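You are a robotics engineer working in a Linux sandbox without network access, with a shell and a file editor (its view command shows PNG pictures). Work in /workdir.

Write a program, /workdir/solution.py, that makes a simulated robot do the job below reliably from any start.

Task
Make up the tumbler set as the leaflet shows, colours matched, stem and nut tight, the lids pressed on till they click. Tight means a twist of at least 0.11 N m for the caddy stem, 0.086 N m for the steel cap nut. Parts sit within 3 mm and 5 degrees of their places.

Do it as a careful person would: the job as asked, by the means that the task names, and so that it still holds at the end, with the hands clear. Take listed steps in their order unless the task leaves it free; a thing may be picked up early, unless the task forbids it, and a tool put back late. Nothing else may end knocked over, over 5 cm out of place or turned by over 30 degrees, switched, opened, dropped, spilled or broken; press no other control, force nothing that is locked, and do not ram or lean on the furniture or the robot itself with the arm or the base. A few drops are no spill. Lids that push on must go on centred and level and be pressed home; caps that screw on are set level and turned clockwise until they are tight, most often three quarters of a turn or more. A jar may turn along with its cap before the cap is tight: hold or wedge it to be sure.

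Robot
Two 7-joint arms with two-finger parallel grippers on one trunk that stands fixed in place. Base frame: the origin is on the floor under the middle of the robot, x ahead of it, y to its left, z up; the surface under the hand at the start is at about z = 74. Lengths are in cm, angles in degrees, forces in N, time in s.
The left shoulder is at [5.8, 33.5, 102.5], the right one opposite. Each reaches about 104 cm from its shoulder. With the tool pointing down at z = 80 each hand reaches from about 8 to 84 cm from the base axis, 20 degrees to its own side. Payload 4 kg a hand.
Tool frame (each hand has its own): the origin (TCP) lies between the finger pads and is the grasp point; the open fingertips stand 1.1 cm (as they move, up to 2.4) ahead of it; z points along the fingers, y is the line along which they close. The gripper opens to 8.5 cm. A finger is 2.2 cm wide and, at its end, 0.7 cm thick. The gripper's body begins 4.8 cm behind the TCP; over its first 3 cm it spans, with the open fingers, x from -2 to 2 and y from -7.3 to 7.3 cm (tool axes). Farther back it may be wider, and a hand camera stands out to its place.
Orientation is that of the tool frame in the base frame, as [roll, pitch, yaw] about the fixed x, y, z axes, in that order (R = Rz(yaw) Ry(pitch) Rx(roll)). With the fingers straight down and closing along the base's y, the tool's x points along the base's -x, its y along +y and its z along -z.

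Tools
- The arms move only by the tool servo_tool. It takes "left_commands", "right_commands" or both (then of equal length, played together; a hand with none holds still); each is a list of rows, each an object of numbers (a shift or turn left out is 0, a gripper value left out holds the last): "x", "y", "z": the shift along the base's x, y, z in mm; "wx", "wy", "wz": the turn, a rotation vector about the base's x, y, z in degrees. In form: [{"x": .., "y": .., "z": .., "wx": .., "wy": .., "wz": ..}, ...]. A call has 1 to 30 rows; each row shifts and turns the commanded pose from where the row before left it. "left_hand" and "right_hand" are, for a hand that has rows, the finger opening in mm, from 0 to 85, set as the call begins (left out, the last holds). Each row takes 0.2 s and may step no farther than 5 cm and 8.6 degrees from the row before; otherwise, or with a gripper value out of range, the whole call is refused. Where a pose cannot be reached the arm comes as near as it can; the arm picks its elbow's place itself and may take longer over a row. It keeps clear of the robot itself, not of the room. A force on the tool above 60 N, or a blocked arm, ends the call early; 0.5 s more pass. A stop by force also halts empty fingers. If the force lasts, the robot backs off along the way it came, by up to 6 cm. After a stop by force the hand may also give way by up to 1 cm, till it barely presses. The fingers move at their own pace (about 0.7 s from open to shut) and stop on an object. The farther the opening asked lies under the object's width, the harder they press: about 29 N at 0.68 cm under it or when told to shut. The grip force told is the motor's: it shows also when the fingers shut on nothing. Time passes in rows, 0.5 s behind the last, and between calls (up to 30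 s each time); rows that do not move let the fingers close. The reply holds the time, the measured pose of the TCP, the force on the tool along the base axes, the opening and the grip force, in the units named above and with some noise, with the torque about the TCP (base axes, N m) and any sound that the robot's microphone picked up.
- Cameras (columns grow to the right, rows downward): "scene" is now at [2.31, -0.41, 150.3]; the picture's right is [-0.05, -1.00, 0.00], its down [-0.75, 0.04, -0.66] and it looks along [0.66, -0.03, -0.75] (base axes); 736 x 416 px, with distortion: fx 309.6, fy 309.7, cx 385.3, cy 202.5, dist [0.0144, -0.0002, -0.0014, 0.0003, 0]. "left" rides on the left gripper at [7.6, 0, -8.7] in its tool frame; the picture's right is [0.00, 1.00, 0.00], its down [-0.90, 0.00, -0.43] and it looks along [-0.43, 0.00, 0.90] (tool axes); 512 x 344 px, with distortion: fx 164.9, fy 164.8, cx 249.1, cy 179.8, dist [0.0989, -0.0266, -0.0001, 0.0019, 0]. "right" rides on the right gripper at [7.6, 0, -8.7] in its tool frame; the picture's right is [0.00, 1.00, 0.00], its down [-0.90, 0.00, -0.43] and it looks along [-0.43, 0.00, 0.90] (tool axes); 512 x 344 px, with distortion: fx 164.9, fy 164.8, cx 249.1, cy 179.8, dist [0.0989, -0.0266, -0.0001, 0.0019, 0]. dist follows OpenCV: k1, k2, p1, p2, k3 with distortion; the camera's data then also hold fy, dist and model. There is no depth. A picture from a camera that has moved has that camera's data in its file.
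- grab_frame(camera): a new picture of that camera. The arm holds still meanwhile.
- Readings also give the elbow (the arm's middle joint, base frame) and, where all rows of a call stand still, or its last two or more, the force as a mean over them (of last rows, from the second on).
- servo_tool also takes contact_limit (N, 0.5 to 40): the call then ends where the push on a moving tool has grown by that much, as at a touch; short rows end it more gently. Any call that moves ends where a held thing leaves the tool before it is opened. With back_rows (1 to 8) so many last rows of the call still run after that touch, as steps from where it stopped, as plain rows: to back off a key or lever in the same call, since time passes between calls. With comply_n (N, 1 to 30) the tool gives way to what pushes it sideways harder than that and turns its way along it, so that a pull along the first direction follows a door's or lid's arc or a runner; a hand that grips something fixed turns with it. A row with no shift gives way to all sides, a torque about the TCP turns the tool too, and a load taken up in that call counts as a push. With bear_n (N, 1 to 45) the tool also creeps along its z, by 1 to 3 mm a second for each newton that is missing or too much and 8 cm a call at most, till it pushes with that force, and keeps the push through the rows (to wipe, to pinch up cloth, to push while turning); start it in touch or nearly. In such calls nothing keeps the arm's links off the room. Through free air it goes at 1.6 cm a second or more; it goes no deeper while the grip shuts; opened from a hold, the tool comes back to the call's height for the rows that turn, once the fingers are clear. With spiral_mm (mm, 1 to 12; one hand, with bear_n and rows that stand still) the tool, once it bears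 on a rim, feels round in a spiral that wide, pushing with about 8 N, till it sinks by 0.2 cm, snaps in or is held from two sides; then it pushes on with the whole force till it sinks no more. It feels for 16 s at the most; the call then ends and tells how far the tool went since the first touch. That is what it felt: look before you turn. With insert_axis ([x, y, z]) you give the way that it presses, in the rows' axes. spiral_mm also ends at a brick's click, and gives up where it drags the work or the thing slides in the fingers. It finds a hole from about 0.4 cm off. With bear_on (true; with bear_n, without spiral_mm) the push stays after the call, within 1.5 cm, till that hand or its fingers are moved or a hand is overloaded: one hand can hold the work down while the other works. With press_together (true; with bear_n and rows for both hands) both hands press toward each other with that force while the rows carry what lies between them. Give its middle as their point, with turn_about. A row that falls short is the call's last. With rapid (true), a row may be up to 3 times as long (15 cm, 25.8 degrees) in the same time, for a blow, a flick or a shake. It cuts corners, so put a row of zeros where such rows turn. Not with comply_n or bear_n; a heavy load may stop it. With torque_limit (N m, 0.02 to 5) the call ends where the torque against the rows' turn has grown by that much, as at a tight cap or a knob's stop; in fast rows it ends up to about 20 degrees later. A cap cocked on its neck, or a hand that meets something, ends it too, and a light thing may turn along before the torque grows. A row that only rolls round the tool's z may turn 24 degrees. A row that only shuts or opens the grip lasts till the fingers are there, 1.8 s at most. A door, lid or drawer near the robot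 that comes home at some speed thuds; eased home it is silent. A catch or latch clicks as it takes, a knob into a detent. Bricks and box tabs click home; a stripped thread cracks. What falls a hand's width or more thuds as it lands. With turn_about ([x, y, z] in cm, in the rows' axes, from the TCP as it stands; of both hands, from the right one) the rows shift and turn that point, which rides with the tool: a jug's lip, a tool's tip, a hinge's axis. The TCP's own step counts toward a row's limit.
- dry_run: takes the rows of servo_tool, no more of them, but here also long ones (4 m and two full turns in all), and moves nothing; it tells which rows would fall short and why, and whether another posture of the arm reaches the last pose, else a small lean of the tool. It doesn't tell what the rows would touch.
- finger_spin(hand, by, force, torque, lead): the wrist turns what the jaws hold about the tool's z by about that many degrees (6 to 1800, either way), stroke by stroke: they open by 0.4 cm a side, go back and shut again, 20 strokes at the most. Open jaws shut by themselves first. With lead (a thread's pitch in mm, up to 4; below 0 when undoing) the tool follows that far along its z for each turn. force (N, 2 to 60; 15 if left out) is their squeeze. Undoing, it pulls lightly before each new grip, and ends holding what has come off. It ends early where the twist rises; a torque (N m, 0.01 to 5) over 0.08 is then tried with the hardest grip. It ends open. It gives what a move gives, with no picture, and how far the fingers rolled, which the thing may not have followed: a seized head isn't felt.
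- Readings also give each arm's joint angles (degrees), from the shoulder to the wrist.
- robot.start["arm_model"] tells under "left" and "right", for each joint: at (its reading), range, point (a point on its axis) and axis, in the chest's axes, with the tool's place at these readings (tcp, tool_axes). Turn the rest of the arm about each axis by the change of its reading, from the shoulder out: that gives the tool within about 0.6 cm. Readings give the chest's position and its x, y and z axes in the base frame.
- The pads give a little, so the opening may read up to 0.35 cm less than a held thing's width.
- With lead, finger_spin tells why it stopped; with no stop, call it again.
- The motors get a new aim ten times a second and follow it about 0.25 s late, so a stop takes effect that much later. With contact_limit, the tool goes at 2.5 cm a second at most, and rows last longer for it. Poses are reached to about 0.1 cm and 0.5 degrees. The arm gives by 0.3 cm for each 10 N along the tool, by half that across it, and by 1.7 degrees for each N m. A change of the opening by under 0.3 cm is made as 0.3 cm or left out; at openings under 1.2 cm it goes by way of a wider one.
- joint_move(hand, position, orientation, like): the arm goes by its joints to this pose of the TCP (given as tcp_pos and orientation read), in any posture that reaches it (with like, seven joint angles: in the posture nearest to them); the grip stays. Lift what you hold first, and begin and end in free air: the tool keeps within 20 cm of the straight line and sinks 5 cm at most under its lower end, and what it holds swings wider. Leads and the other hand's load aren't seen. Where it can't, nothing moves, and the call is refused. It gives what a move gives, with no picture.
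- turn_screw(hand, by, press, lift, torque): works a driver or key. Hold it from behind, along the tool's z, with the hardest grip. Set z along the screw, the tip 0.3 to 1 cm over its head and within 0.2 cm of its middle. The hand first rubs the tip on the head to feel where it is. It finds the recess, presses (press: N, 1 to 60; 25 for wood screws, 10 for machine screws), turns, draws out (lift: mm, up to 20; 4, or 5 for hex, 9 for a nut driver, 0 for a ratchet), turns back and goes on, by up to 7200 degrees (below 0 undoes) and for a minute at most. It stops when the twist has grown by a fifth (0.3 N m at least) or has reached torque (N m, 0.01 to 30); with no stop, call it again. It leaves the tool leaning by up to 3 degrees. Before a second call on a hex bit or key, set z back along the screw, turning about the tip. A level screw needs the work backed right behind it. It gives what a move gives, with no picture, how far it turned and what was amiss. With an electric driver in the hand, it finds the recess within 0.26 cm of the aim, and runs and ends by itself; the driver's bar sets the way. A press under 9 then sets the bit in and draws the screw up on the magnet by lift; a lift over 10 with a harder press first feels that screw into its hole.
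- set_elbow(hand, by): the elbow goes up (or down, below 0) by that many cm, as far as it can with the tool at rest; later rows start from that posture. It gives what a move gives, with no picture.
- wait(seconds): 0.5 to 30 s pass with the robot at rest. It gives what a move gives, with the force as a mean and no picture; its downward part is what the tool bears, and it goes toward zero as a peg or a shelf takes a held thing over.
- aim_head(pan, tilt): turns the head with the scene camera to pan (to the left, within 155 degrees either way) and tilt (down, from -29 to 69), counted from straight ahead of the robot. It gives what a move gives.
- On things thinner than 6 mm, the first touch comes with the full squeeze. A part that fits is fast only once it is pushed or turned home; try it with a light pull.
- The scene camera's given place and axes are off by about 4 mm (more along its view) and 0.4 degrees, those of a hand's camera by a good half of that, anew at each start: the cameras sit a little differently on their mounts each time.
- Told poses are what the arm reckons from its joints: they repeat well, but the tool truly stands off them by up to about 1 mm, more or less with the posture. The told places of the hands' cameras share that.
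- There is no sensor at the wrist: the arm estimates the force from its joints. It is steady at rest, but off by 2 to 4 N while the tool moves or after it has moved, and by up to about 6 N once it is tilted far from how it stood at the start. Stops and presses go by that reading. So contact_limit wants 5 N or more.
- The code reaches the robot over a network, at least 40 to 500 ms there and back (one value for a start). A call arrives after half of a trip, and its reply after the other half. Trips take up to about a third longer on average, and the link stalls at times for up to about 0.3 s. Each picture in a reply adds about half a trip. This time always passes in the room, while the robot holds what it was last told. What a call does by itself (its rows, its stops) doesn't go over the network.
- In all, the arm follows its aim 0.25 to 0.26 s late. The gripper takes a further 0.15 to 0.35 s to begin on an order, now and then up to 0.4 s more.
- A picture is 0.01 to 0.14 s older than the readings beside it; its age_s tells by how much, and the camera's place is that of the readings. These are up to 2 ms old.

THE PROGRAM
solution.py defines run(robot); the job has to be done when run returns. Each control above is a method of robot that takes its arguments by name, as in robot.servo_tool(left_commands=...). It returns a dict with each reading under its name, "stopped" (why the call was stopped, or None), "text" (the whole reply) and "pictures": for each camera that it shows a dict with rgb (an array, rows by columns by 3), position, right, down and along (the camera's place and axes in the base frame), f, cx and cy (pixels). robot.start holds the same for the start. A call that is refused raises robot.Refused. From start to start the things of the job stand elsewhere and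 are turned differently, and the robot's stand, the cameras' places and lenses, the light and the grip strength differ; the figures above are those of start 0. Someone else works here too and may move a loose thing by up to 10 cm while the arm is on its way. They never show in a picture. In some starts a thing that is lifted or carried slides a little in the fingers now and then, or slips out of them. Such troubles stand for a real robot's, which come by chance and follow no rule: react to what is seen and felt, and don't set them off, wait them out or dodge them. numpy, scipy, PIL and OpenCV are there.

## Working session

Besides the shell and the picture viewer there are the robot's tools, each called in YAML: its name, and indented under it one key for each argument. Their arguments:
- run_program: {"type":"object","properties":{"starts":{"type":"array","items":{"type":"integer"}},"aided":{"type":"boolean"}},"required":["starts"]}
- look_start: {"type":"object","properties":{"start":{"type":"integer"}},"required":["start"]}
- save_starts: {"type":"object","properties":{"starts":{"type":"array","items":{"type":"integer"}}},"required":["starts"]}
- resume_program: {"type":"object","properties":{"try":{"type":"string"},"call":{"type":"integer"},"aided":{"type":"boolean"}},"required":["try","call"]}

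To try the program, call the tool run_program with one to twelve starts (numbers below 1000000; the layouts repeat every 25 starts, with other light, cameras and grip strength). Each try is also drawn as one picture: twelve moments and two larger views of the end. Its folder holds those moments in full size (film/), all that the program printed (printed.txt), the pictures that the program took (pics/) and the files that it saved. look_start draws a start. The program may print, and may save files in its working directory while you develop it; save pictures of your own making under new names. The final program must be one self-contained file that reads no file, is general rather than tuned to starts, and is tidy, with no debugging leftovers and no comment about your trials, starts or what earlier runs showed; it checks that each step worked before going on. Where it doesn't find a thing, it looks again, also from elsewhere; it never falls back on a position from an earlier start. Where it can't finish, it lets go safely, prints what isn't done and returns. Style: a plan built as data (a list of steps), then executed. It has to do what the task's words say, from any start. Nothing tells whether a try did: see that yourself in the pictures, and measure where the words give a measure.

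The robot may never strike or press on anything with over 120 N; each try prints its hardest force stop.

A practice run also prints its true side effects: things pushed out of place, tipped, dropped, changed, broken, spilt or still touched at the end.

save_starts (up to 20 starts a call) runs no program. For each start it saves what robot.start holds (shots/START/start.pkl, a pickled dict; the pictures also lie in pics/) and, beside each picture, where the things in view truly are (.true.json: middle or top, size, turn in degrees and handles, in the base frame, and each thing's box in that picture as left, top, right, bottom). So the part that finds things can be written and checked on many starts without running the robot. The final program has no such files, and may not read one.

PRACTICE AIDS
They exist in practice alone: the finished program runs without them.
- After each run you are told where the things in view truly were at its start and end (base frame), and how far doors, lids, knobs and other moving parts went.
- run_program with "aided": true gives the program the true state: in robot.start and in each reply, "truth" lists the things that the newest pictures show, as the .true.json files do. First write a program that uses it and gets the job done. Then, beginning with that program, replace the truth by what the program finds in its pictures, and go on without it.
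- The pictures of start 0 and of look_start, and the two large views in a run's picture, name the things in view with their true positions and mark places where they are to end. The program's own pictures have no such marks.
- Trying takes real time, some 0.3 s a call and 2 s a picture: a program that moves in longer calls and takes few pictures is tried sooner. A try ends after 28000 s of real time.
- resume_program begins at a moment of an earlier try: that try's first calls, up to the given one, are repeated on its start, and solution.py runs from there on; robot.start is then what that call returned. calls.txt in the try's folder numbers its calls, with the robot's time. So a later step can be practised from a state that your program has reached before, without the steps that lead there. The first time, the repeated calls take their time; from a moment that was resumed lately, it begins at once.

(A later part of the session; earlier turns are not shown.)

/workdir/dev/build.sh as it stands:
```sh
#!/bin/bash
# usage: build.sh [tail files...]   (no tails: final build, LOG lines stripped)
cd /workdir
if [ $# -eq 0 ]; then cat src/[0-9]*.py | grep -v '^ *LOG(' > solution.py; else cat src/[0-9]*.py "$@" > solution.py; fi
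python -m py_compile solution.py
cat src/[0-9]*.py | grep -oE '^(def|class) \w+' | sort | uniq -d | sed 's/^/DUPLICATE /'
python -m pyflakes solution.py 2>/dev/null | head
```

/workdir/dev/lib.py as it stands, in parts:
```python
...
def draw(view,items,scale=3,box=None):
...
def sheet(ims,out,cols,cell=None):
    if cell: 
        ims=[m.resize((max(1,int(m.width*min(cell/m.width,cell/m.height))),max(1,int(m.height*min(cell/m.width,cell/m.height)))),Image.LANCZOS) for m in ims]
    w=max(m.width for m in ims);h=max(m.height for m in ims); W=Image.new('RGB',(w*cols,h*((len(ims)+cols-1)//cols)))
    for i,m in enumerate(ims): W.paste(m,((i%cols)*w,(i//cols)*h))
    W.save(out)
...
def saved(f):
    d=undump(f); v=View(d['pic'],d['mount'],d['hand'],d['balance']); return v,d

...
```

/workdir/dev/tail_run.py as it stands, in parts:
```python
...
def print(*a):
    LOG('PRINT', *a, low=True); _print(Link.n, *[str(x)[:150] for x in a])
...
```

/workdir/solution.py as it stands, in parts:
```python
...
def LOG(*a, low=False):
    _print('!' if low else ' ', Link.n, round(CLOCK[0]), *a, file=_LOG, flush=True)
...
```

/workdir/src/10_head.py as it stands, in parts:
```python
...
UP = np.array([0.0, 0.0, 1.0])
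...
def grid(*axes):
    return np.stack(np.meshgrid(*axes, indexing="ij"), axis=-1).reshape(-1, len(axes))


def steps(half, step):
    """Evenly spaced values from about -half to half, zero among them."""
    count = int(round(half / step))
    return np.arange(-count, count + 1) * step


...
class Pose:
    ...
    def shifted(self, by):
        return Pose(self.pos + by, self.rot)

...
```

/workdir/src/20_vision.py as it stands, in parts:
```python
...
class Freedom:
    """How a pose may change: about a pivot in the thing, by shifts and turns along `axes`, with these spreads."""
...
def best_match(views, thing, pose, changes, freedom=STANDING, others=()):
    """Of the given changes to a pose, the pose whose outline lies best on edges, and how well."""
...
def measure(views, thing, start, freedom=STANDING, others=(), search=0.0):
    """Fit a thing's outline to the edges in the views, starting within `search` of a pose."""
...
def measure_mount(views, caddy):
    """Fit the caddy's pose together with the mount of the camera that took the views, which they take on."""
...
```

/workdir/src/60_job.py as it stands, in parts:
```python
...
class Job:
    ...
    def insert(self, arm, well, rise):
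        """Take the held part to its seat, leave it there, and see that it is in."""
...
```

run_program:
  starts: [114,117,110,119]
  aided: true

```text
start 114: the program ran to its end; ended at 643 s after 379 calls; force stops 0; side effects: none; picture: runs/072_start114/film.png
truly, at the start (base frame, cm): tumbler caddy middle [67.6, -10.0, 75.6], turned -90.0 degrees; teal silicone boot middle [60.9, 23.5, 75.9], turned -90.0 degrees; teal tumbler middle [68.4, 15.5, 79.3], turned -90.0 degrees; steel straw middle [74.9, -28.6, 81.7], turned -94.0 degrees; orange silicone boot middle [53.1, 28.7, 75.9], turned -118.0 degrees; orange tumbler middle [83.5, 15.4, 78.7], turned 101.0 degrees; steel straw middle [74.6, -33.8, 81.7], turned -94.0 degrees; green silicone boot middle [60.9, 12.5, 75.9], turned -90.0 degrees; green tumbler middle [67.1, 26.3, 79.3], turned -79.0 degrees; steel straw middle [74.2, -38.9, 81.7], turned -94.0 degrees; purple silicone boot middle [53.9, 11.7, 75.9], turned 112.0 degrees; purple tumbler middle [76.1, 26.5, 79.3], turned -90.0 degrees; steel straw middle [73.9, -44.1, 81.7], turned -94.0 degrees; round caddy grip middle [67.0, -49.3, 75.5], turned 7.0 degrees; teal tumbler lid middle [64.2, -41.1, 75.4], turned -86.0 degrees; orange tumbler lid middle [61.8, -29.2, 75.4], turned -94.0 degrees
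truly, at the end (base frame, cm): tumbler caddy middle [58.9, -12.8, 75.6], turned -94.0 degrees; teal silicone boot middle [60.9, 23.5, 75.9], turned -90.0 degrees; teal tumbler middle [68.4, 15.5, 79.3], turned -90.0 degrees; steel straw middle [74.9, -28.6, 81.7], turned -94.0 degrees; orange silicone boot middle [53.1, 28.7, 75.9], turned -118.0 degrees; orange tumbler middle [83.5, 15.4, 78.7], turned 101.0 degrees; steel straw middle [74.6, -33.8, 81.7], turned -94.0 degrees; green silicone boot middle [60.9, 12.5, 75.9], turned -90.0 degrees; green tumbler middle [67.1, 26.3, 79.3], turned -79.0 degrees; steel straw middle [74.2, -38.9, 81.7], turned -94.0 degrees; purple silicone boot middle [53.9, 11.7, 75.9], turned 112.0 degrees; purple tumbler middle [76.1, 26.5, 79.3], turned -90.0 degrees; steel straw middle [73.9, -44.1, 81.7], turned -94.0 degrees; round caddy grip middle [58.9, -12.8, 92.0], turned 43.0 degrees; teal tumbler lid middle [64.2, -41.1, 75.4], turned -86.0 degrees; orange tumbler lid middle [61.8, -29.2, 75.4], turned -94.0 degrees
17 find the kit and draw the caddy near: the caddy's rings are not where they were seen
288 set the cap nut on: the nut slipped out (on purpose)
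379 nut is on

start 117: the program ran to its end; ended at 762 s after 386 calls; force stops 0; side effects: none; picture: runs/072_start117/film.png
truly, at the start (base frame, cm): tumbler caddy middle [65.5, -8.5, 75.6], turned -85.0 degrees; teal silicone boot middle [60.9, 33.6, 75.9], turned 11.0 degrees; teal tumbler middle [68.4, 20.5, 79.3], turned -90.0 degrees; steel straw middle [75.1, -23.0, 81.7], turned -90.0 degrees; orange silicone boot middle [52.3, 30.2, 75.9], turned -5.0 degrees; orange tumbler middle [76.1, 20.5, 79.3], turned -90.0 degrees; steel straw middle [75.1, -28.2, 81.7], turned -90.0 degrees; green silicone boot middle [60.9, 17.5, 75.9], turned -90.0 degrees; green tumbler middle [68.6, 28.5, 79.3], turned 25.0 degrees; steel straw middle [75.1, -33.4, 81.7], turned -90.0 degrees; purple silicone boot middle [52.1, 16.2, 75.9], turned -90.0 degrees; purple tumbler middle [76.1, 31.5, 79.3], turned -90.0 degrees; steel straw middle [75.1, -38.6, 81.7], turned -90.0 degrees; round caddy grip middle [64.1, -26.1, 75.5], turned 173.0 degrees; teal tumbler lid middle [64.4, -51.0, 74.8], turned -9.0 degrees; orange tumbler lid middle [57.9, -22.6, 75.4], turned -172.0 degrees
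truly, at the end (base frame, cm): tumbler caddy middle [58.0, -8.5, 75.6], turned -85.0 degrees; teal silicone boot middle [60.9, 33.6, 75.9], turned 11.0 degrees; teal tumbler middle [68.4, 20.5, 79.3], turned -90.0 degrees; steel straw middle [75.1, -23.0, 81.7], turned -90.0 degrees; orange silicone boot middle [52.3, 30.2, 75.9], turned -5.0 degrees; orange tumbler middle [76.1, 20.5, 79.3], turned -90.0 degrees; steel straw middle [75.1, -28.2, 81.7], turned -90.0 degrees; green silicone boot middle [60.9, 17.5, 75.9], turned -90.0 degrees; green tumbler middle [68.6, 28.5, 79.3], turned 25.0 degrees; steel straw middle [75.1, -33.4, 81.7], turned -90.0 degrees; purple silicone boot middle [52.1, 16.2, 75.9], turned -90.0 degrees; purple tumbler middle [76.1, 31.5, 79.3], turned -90.0 degrees; steel straw middle [75.1, -38.6, 81.7], turned -90.0 degrees; round caddy grip middle [58.0, -8.5, 92.0], turned -172.0 degrees; teal tumbler lid middle [64.4, -51.0, 74.8], turned -9.0 degrees; orange tumbler lid middle [57.9, -22.6, 75.4], turned -172.0 degrees
299 set the cap nut on: the nut slipped out (on purpose)
386 nut is on

start 110: the program ran to its end; ended at 610 s after 348 calls; force stops 0; side effects: none; picture: runs/072_start110/film.png
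truly, at the start (base frame, cm): tumbler caddy middle [66.1, -1.1, 75.6], turned -93.0 degrees; teal silicone boot middle [61.3, 40.4, 75.9], turned -36.0 degrees; teal tumbler middle [68.4, 25.5, 79.3], turned -90.0 degrees; steel straw middle [75.1, -18.0, 81.7], turned -90.0 degrees; orange silicone boot middle [52.1, 33.6, 75.9], turned -19.0 degrees; orange tumbler middle [83.5, 25.7, 78.7], turned -106.0 degrees; steel straw middle [75.1, -23.2, 81.7], turned -90.0 degrees; green silicone boot middle [60.9, 22.5, 75.9], turned -90.0 degrees; green tumbler middle [59.7, 31.9, 79.3], turned -167.0 degrees; steel straw middle [75.1, -28.4, 81.7], turned -90.0 degrees; purple silicone boot middle [53.4, 22.5, 75.9], turned -90.0 degrees; purple tumbler middle [69.5, 40.0, 79.3], turned -56.0 degrees; steel straw middle [75.1, -33.6, 81.7], turned -90.0 degrees; round caddy grip middle [58.3, -26.2, 75.5], turned -177.0 degrees; teal tumbler lid middle [68.8, -19.9, 75.4], turned -34.0 degrees; orange tumbler lid middle [61.2, -19.5, 75.4], turned 114.0 degrees
truly, at the end (base frame, cm): tumbler caddy middle [57.9, -1.2, 75.6], turned -92.0 degrees; teal silicone boot middle [61.3, 40.4, 75.9], turned -36.0 degrees; teal tumbler middle [68.4, 25.5, 79.3], turned -90.0 degrees; steel straw middle [75.1, -18.1, 81.7], turned -90.0 degrees; orange silicone boot middle [52.1, 33.6, 75.9], turned -19.0 degrees; orange tumbler middle [83.5, 25.7, 78.7], turned -106.0 degrees; steel straw middle [75.1, -23.3, 81.7], turned -90.0 degrees; green silicone boot middle [60.9, 22.5, 75.9], turned -90.0 degrees; green tumbler middle [59.7, 31.9, 79.3], turned -167.0 degrees; steel straw middle [75.1, -28.5, 81.7], turned -90.0 degrees; purple silicone boot middle [53.4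, 22.5, 75.9], turned -90.0 degrees; purple tumbler middle [69.5, 40.0, 79.3], turned -56.0 degrees; steel straw middle [75.0, -33.7, 81.7], turned -90.0 degrees; round caddy grip middle [57.8, -1.1, 92.0], turned -167.0 degrees; teal tumbler lid middle [68.8, -19.9, 75.4], turned -34.0 degrees; orange tumbler lid middle [61.2, -19.5, 75.4], turned 114.0 degrees
261 set the cap nut on: the nut slipped out (on purpose)
348 nut is on

start 119: the program ran to its end; ended at 835 s after 414 calls; force stops 0; side effects: none; picture: runs/072_start119/film.png
truly, at the start (base frame, cm): tumbler caddy middle [64.5, -0.2, 75.6], turned -90.0 degrees; teal silicone boot middle [76.2, 34.6, 75.9], turned 127.0 degrees; teal tumbler middle [68.4, 25.5, 79.3], turned -90.0 degrees; steel straw middle [75.1, -18.0, 81.7], turned -90.0 degrees; orange silicone boot middle [60.6, 40.0, 75.9], turned -83.0 degrees; orange tumbler middle [76.1, 25.5, 79.3], turned -90.0 degrees; steel straw middle [75.1, -23.2, 81.7], turned -90.0 degrees; green silicone boot middle [60.9, 22.5, 75.9], turned -90.0 degrees; green tumbler middle [61.9, 33.2, 79.3], turned 174.0 degrees; steel straw middle [75.1, -28.4, 81.7], turned -90.0 degrees; purple silicone boot middle [52.2, 19.3, 75.9], turned 138.0 degrees; purple tumbler middle [54.3, 29.5, 79.3], turned 100.0 degrees; steel straw middle [75.1, -33.6, 81.7], turned -90.0 degrees; round caddy grip middle [65.7, -46.0, 74.9], turned 17.0 degrees; teal tumbler lid middle [68.3, -33.4, 75.4], turned 21.0 degrees; orange tumbler lid middle [63.7, -17.8, 75.4], turned -119.0 degrees
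truly, at the end (base frame, cm): tumbler caddy middle [58.1, -0.3, 75.6], turned -90.0 degrees; teal silicone boot middle [76.2, 34.6, 75.9], turned 127.0 degrees; teal tumbler middle [68.4, 25.5, 79.3], turned -90.0 degrees; steel straw middle [75.1, -18.0, 81.7], turned -90.0 degrees; orange silicone boot middle [60.6, 40.0, 75.9], turned -83.0 degrees; orange tumbler middle [76.1, 25.5, 79.3], turned -90.0 degrees; steel straw middle [75.1, -23.2, 81.7], turned -90.0 degrees; green silicone boot middle [60.9, 22.5, 75.9], turned -90.0 degrees; green tumbler middle [61.9, 33.2, 79.3], turned 174.0 degrees; steel straw middle [75.1, -28.4, 81.7], turned -90.0 degrees; purple silicone boot middle [52.2, 19.3, 75.9], turned 138.0 degrees; purple tumbler middle [54.3, 29.5, 79.3], turned 100.0 degrees; steel straw middle [75.1, -33.6, 81.7], turned -90.0 degrees; round caddy grip middle [58.0, -0.3, 92.0], turned 63.0 degrees; teal tumbler lid middle [68.3, -33.4, 75.4], turned 21.0 degrees; orange tumbler lid middle [63.7, -17.8, 75.4], turned -119.0 degrees
285 set the cap nut on: the nut slipped out (on purpose)
336 set the cap nut on: the right hand finds no way aside
414 nut is on
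```

```bash
cd /workdir; for s in 114 117 119; do echo == $s; grep '^!' runs/072_start$s/log.txt | sed -n '/DROP\|NO WELL/,$p' | cut -c1-170 | head -24; done; awk '($1>=318 && $1<=345) || ($2>=318 && $2<=345 && $1=="!")' runs/072_start119/log.txt | grep -v "   nut" | cut -c1-200; grep "calibrate" runs/072_start114/log.txt runs/071_start110/log.txt
```

```text
== 114
! 287 471 DROP 3 [54.08 -8.44 81.2 ] [-0.81 -0.32 -0.  ] 5.0
! 288 472 PRINT set the cap nut on: the nut slipped out (on purpose)
! 307 505 study nut [54.   -8.4  75.25] [54.14 -8.38 76.14] [-0.  0.  1.] 0.86 108 3
! 317 527 fish right [  54.54   -8.19   78.91 -170.     10.      0.  ] 1.87
! 325 542 fish right [54.95 -7.78 78.91 80.   10.    0.  ] 1.68
! 328 546 fished [-0.05 -0.   -0.99] 1.91
! 333 557 load nut 0.32 28 [-0.06 -0.   -0.04] 0.28
! 333 557 put down nut [64.   -0.85 74.  ] 0 [  63.67   -0.96   76.72 -170.     10.4     0.  ]
! 351 589 study nut [64.01 -0.83 75.25] [64.39 -0.81 74.94] [-0. -0.  1.] 0.95 121 3
! 360 609 grip nut right [  64.37   -0.81   76.81 -177.07    0.04    0.05] 1.95 28.2
! 370 625 grip nut right [64.37 -0.81 76.81 98.25  0.05 -0.03] 1.99 28.5
! 379 643 PRINT nut is on
== 117
! 298 564 DROP 1 [ 63.5  -12.93  78.2 ] [ 0.71 -0.39 -0.  ] 2.0
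! 299 565 PRINT set the cap nut on: the nut slipped out (on purpose)
! 317 602 study nut [ 63.6  -13.2   75.25] [ 63.38 -13.01  76.14] [ 0. -0.  1.] 0.86 107 3
! 323 618     . servo r {'right_hand': 16.4} [63.18, -12.47, 78.83] F [0.6, -0.5, -0.5] w 2.62 0.1 stopped in row 1 (right hand): the held thing left the tool; the comman
! 324 619 fish right [ 63.12 -12.42  78.91  20.    10.     0.  ] 1.75
! 331 632 fish right [ 63.11 -12.92  78.95 -50.    14.     0.  ] 1.67
! 334 637 fished [ 0.    0.1  -0.89] 1.94
! 340 657 put down nut [52.    3.48 74.  ] 0 [  51.73    3.19   76.9  -140.     13.99    0.  ]
! 358 700 study nut [52.04  3.44 75.25] [52.04  3.35 74.94] [-0.  0.  1.] 0.8 122 3
! 368 727 grip nut right [  52.02    3.28   76.8  -156.67    0.06    0.11] 2.01 30.1
! 377 743 grip nut right [ 52.02   3.28  76.8  119.94   0.12  -0.04] 1.98 29.7
! 386 762 PRINT nut is on
== 119
! 284 527 DROP 2 [52.79 -4.74 81.2 ] [-0.86 -0.12  0.  ] 5.0
! 285 528 PRINT set the cap nut on: the nut slipped out (on purpose)
! 305 572 study nut [52.8  -4.8  75.25] [52.86 -4.79 76.14] [-0. -0.  1.] 0.9 109 3
! 313 594 fish right [ 53.3   -4.56  78.91 170.    10.     0.  ] 1.68
! 323 619 fish right [ 53.71  -4.97  78.91 -80.    10.     0.  ] 1.68
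! 326 624 fished [-0.03  0.04 -0.9 ] 1.97
! 332 647 load nut 0.34 32 [-0.02  0.01 -0.01] 0.24
! 332 647   far 0.71 31 [0.33 0.   0.03] 14.9
! 332 647 put down nut [72.    5.77 74.  ] 0 [  71.7     5.69   76.81 -160.      9.9     0.  ]
! 336 658 PRINT set the cap nut on: the right hand finds no way aside
! 353 702 study nut [72.02  5.8  75.25] [72.35  5.88 74.94] [0. 0. 1.] 0.75 120 3
! 363 727 grip nut left [ 72.05   5.94  76.96 170.07  10.03  -0.03] 2.0 44.1
! 368 735 load nut 0.43 35 [ 0. -0.  0.] 0.11
! 368 735 put down nut [72.    5.77 74.  ] 0 [ 71.59   5.91  76.94 160.    10.05   0.  ]
! 385 774 study nut [72.    5.78 75.25] [71.91  5.81 74.94] [0. 0. 1.] 0.7 121 3
! 396 799 grip nut left [  71.98    5.79   76.81 -155.93   -0.05   -0.07] 2.0 43.7
! 404 813 grip nut left [ 71.98   5.79  76.81 -77.9    0.06  -0.07] 1.97 44.3
! 405 813   far 0.62 24 [0.41 0.01 0.59] 2.55
! 414 835 PRINT nut is on
  318 610     . servo r  [53.75, -5.02, 82.96] F [0.4, 0.8, -0.6] w 5.37 0.0 
  319 612     . servo r  [53.76, -5.02, 82.96] F [0.1, 0.5, -0.3] w 5.37 0.0 
  320 614     . servo r {'contact_limit': 8} [53.68, -4.99, 79.23] F [-1.4, 0.1, 0.5] w 5.37 0.0 
  321 616     . servo r  [53.69, -5.01, 78.95] F [-0.1, 0.1, -0.1] w 5.37 0.1 
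  322 617     . servo r  [53.71, -4.98, 78.91] F [1.0, 0.3, 0.6] w 5.37 0.1 
  323 619     . servo r {'right_hand': 16.4} [53.72, -4.96, 79.05] F [-0.9, 0.1, 3.3] w 1.68 0.8 
! 323 619 fish right [ 53.71  -4.97  78.91 -80.    10.     0.  ] 1.68
  324 620     . servo r {'right_hand': 24.900000000000002} [53.73, -4.97, 78.87] F [-0.5, -0.1, 1.0] w 2.49 0.1 
  325 623     . servo r {'contact_limit': 6} [53.66, -4.93, 77.98] F [0.9, 0.3, -0.6] w 2.49 0.2 
  326 624     . servo r {'right_hand': 0.0} [53.68, -4.93, 78.01] F [1.3, 0.5, -0.5] w 1.97 44.5 
! 326 624 fished [-0.03  0.04 -0.9 ] 1.97
  327 626     . servo r  [53.72, -4.96, 82.02] F [0.2, -1.2, -1.3] w 1.97 44.2 
  327 626 route right [[54, -5, 82, -80, 10, 0], [55, -9, 82, -81, 10, 0], [58, -11, 85, -47, 0, 0], [73, -12, 84, 146, 0, 0], [74, 1, 79, 176, 10, 0], [72, 6, 79, 200, 10, 0]]
  328 639     . servo r  [70.6, -11.62, 83.97] F [0.1, 0.3, -1.1] w 1.97 43.7 
  329 644     . servo r  [71.65, 5.57, 78.53] F [1.1, -0.3, -1.4] w 1.97 43.7 
  330 646     . set_e r {'by': 3.529958380505917} [71.67, 5.57, 78.57] F [0.9, -1.8, -1.5] w 1.97 43.5 
  331 647     . servo r  [71.68, 5.69, 78.52] F [0.6, -2.3, -1.2] w 1.97 43.8 
! 332 647 load nut 0.34 32 [-0.02  0.01 -0.01] 0.24
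! 332 647   far 0.71 31 [0.33 0.   0.03] 14.9
! 332 647 put down nut [72.    5.77 74.  ] 0 [  71.7     5.69   76.81 -160.      9.9     0.  ]
  333 649     . servo r  [71.71, 5.73, 78.26] F [0.3, -2.1, -1.1] w 1.97 43.5 
  334 654     . servo r {'contact_limit': 5} [71.72, 5.72, 76.82] F [1.1, -0.7, 0.8] w 1.97 43.6 stopped in row 19 (right hand): touch
  335 656     . servo r {'right_hand': 37.400000000000006} [71.72, 5.72, 76.81] F [1.4, -0.8, 0.3] w 3.77 0.0 
  336 658     . servo r  [71.73, 5.79, 80.87] F [1.3, -0.6, -1.8] w 3.77 0.1 
! 336 658 PRINT set the cap nut on: the right hand finds no way aside
  337 663     . servo r  [71.71, 5.71, 83.88] F [1.1, 0.3, -0.4] w 3.77 0.0 
  337 663 route right [[72, 6, 84, -160, 10, 0], [72, 6, 84, -160, 10, 0]]
  338 664     . servo r  [71.7, 5.7, 83.81] F [1.0, 0.2, -0.4] w 3.77 0.0 
  339 666     . servo r  [71.7, 5.7, 83.81] F [1.0, 0.2, -0.3] w 3.77 0.0 
  340 672     . servo r  [41.9, -52.02, 103.87] F [1.5, 0.7, -0.6] w 3.77 0.0 
  341 674     . set_e r {'by': -3.7066178416015987} [41.9, -52.03, 103.86] F [1.9, -1.2, -1.1] w 3.77 0.1 
  341 674 route left [[42, 52, 104, -135, 0, 0], [63, 6, 100, -165, 12, 0]]
  342 678     . servo l  [62.98, 5.8, 99.98] F [-0.8, -1.1, -0.9] w 8.53 0.0 
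  343 680     . servo l  [62.98, 5.83, 99.99] F [-0.7, -1.2, -0.7] w 8.53 0.0 
  344 680 route left [[63, 6, 100, -165, 12, 0], [69, 8, 91, -210, 30, 0], [69, 8, 81, -210, 30, 0]]
  345 684     . servo l  [68.94, 7.55, 81.21] F [-0.4, -0.8, 0.1] w 8.53 0.1 
runs/072_start114/log.txt:  17 28 calibrate right [-0.48 -0.81 -0.  ] 0.34
runs/072_start114/log.txt:  33 57 calibrate right [0.21 0.13 0.  ] 1.0
runs/072_start114/log.txt:  51 90 calibrate left [-0.21  0.04 -0.04] 1.0
runs/071_start110/log.txt:  18 32 calibrate right [ 0.15  0.17 -0.01] 1.0
runs/071_start110/log.txt:  47 87 calibrate left [-0.93  0.92  0.  ] 0.35
runs/071_start110/log.txt:  62 118 calibrate right [ 0.13  0.16 -0.02] 1.0
runs/071_start110/log.txt:  90 171 calibrate left [ 0.08 -0.04 -0.05] 0.99
```

```bash
cd /workdir; sed -n '/^def measure_mount/,/^def [a-z_]*(/p' src/20_vision.py; sed -n '/^def best_match/,/^def [a-z_]*(/p' src/20_vision.py | head -30; cat dev/t_cal4.py; ls runs/072_start114/v0[0-3]* runs/071_start110/v0[0-4]*
```

```text
def measure_mount(views, caddy):
    """Fit the caddy's pose together with the mount of the camera that took the views, which they take on."""
    def pose_for(values):
        for view in views:
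            view.pose = view.told @ Pose(values[6:9], turn(values[9:]))
        return LYING_FLAT.apply(caddy.pose, values[:6])

    def fit_in(view, lift):
        pose = caddy.pose.shifted(UP * lift)
        for shift, step, rise, swing in ((2.4, 0.2, [0], [0]), (0.4, 0.1, steps(0.4, 0.2), steps(3, 1))):
            near = steps(shift, step)
            pose = best_match([view], caddy, pose, grid(near, near, rise, [0], [0], swing))[0]
        return measure([view], caddy, pose, Freedom((2, 2, 0.5, 0.5, 0.5, 10)))

    # The floors of the wells look much like the rings, so the fit is begun at each of several heights.
    poses = [max((fit_in(view, lift) for lift in steps(1.2, 0.3)), key=lambda fit: fit.support).pose for view in views]
    values, spread = np.zeros(12), np.array((2, 2, 0.05, 0.05, 0.05, 10) + (0.3, 0.3, 0.5) + (0.4,) * 3)
    for _ in range(3):
        tracing = Tracing(views, poses, caddy, (), 1.5)
        values = solve(lambda trial: tracing.misfit(pose_for(trial)), tracing.weights, values, spread, 8)
        poses = [pose_for(values)] * len(views)
    return tracing.fit(poses[0])


# ----------------------------------------------------------------------------------------------
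# Finding things by their colour and size
# ----------------------------------------------------------------------------------------------

WORK_AREA = (np.arange(44.0, 88.0, 0.4), np.arange(-70.0, 62.0, 0.4))


def from_above(view, layer, height):
def best_match(views, thing, pose, changes, freedom=STANDING, others=()):
    """Of the given changes to a pose, the pose whose outline lies best on edges, and how well."""
    turns = Rotation.from_rotvec(changes[:, 3:] @ freedom.axes.T, degrees=True).as_matrix()
    total, count = np.zeros(len(changes)), 0
    for view in views:
        points, _, normals = view.edges(thing, pose, others)
        arms = (points - freedom.pivot) @ pose.rot.T
        moved = arms @ turns.transpose(0, 2, 1) + (pose.place(freedom.pivot) + changes[:, :3] @ freedom.axes.T)[:, None]
        total += view.edge_strength(view.project(moved), normals).sum(axis=1)
        count += len(points)
    return freedom.apply(pose, changes[total.argmax()]), total.max() / max(count, 1)


def solve(misfit, weights, values, spread, rounds=4):
import sys; sys.path.insert(0,'/workdir/dev')
from t_cal3 import *
part=int(sys.argv[1])
ds=[d for d in sorted(glob.glob('runs/*_start*')) if d[5:8]>='037' and os.path.exists(d+'/pics/000_scene.json')]
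seen=set(); ds=[d for d in ds[::-1] if not (d.split('_')[1] in seen or seen.add(d.split('_')[1]))]
for d in ds[part::2]:
    try:
        sc,hs=first(d)
    except StopIteration: continue
    if not all('right' in h for h in hs): print(d,'skip'); continue
    caddy=find_caddy(View(pic(sc)))
    if not caddy: print(d,'NO CADDY'); continue
    f=measure_mount([hand_view(h) for h in hs],caddy); out=[round(f.support,2)]
    fs=listing(d); ls=[x for x in fs[3:] if 'left' in x][:4]
    if len(ls)==4:
        vs=[hand_view(h) for h in ls]; c=find_caddy(vs[0])
        out.append(round(measure_mount(vs,c).support,2) if c else 'none')
    print(d,out,'LOW' if any(o=='none' or o<0.9 for o in out) else '',flush=True)
runs/071_start110/v008.pkl
runs/071_start110/v012.pkl
runs/071_start110/v015.pkl
runs/071_start110/v018.pkl
runs/071_start110/v022.pkl
runs/071_start110/v026.pkl
runs/071_start110/v033.pkl
runs/071_start110/v037.pkl
runs/071_start110/v041.pkl
runs/071_start110/v044.pkl
runs/071_start110/v047.pkl
runs/072_start114/v007.pkl
runs/072_start114/v011.pkl
runs/072_start114/v014.pkl
runs/072_start114/v017.pkl
runs/072_start114/v023.pkl
runs/072_start114/v027.pkl
runs/072_start114/v030.pkl
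runs/072_start114/v033.pkl
runs/072_start114/v037.pkl
```

```bash
cd /workdir; export OMP_NUM_THREADS=1; cat > /tmp/d4.py <<'E'
import sys; sys.path.insert(0,'/workdir/dev')
from lib import *
ims=[]
for run,ns in (('072_start114',(7,11,14,17)),('071_start110',(37,41,44,47))):
    vs=[]
    for n in ns:
        v,d=saved(f'/workdir/runs/{run}/v{n:03d}.pkl'); vs.append(v)
    caddy=d['bench'].caddy; print(run,caddy.pose.pos,caddy.pose.yaw, d['mount'] is None)
    def fit_in(view, lift):
        pose = caddy.pose.shifted(UP * lift)
        for shift, step, rise, swing in ((2.4, 0.2, [0], [0]), (0.4, 0.1, steps(0.4, 0.2), steps(3, 1))):
            near = steps(shift, step)
            pose = best_match([view], caddy, pose, grid(near, near, rise, [0], [0], swing))[0]
        return measure([view], caddy, pose, Freedom((2, 2, 0.5, 0.5, 0.5, 10)))
    for v in vs:
        fs=[fit_in(v,l) for l in steps(1.2,0.3)]; f=max(fs,key=lambda f:f.support)
        print([round(f.support,2) for f in fs], f.pose.pos, round(f.pose.yaw,1)); ims.append(draw(v,[(caddy,f.pose,())],2).resize((512,344)))
    print(measure_mount(vs,caddy).support)
sheet(ims,'/tmp/m.png',2)
E
python /tmp/d4.py | sed 's/np.float64//g'
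```

```text
072_start114 [ 67.39 -10.21  76.2 ] -0.6302483991269371 True
[1.0, 1.0, 1.0, 1.0, 1.0, 1.0, 1.0, 0.39, 0.43] [67.8  -9.9  75.62] -0.0
[0.24, 0.34, 0.35, 0.34, 0.52, 0.52, 0.2, 0.18, 0.22] [ 68.14 -13.3   75.75] -3.4
[0.37, 0.16, 0.37, 0.36, 0.51, 0.32, 0.36, 0.22, 0.21] [ 68.03 -13.51  75.66] -3.4
[0.24, 0.24, 0.41, 0.4, 0.38, 0.37, 0.24, 0.29, 0.25] [ 68.46 -13.13  75.68] 2.6
0.33731739707835323
071_start110 [57.86 -1.14 76.2 ] -2.423313826314799 True
[0.56, 0.58, 0.96, 0.96, 0.96, 0.96, 0.96, 0.96, 0.4] [57.97 -1.31 76.11] -2.6
[0.32, 0.3, 0.28, 0.54, 0.53, 0.31, 0.34, 0.31, 0.24] [57.46  1.4  76.15] -4.4
[0.33, 0.32, 0.52, 0.52, 0.52, 0.52, 0.33, 0.23, 0.2] [57.61  1.45 76.09] -4.0
[0.22, 0.21, 0.47, 0.47, 0.47, 0.47, 0.47, 0.29, 0.19] [57.55  1.59 76.15] -4.0
0.3469119579500657
```

View /tmp/m.png

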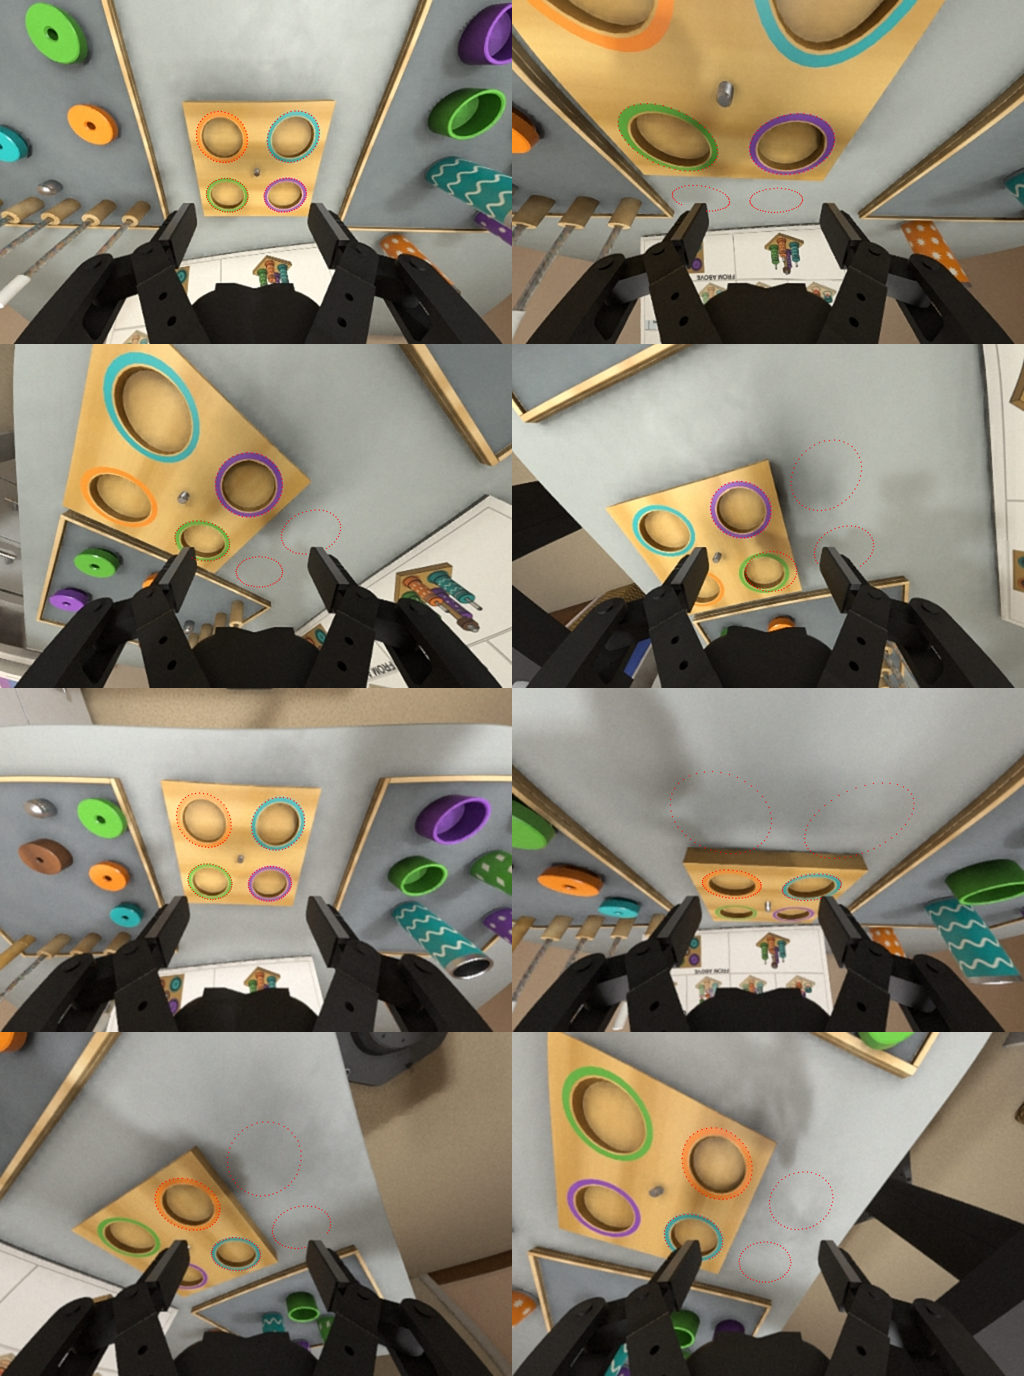

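```bash
cd /workdir; bash dev/build.sh; python dev/lint.py; cp solution.py dev/solution_073.py; rm -rf dev/src_073; cp -r src dev/src_073; grep -c "LOG(\|pickle\|open(" solution.py
```

```text
unused run
2929 lines; over 120: 0 over 125: 0 max 120
[]
3
```

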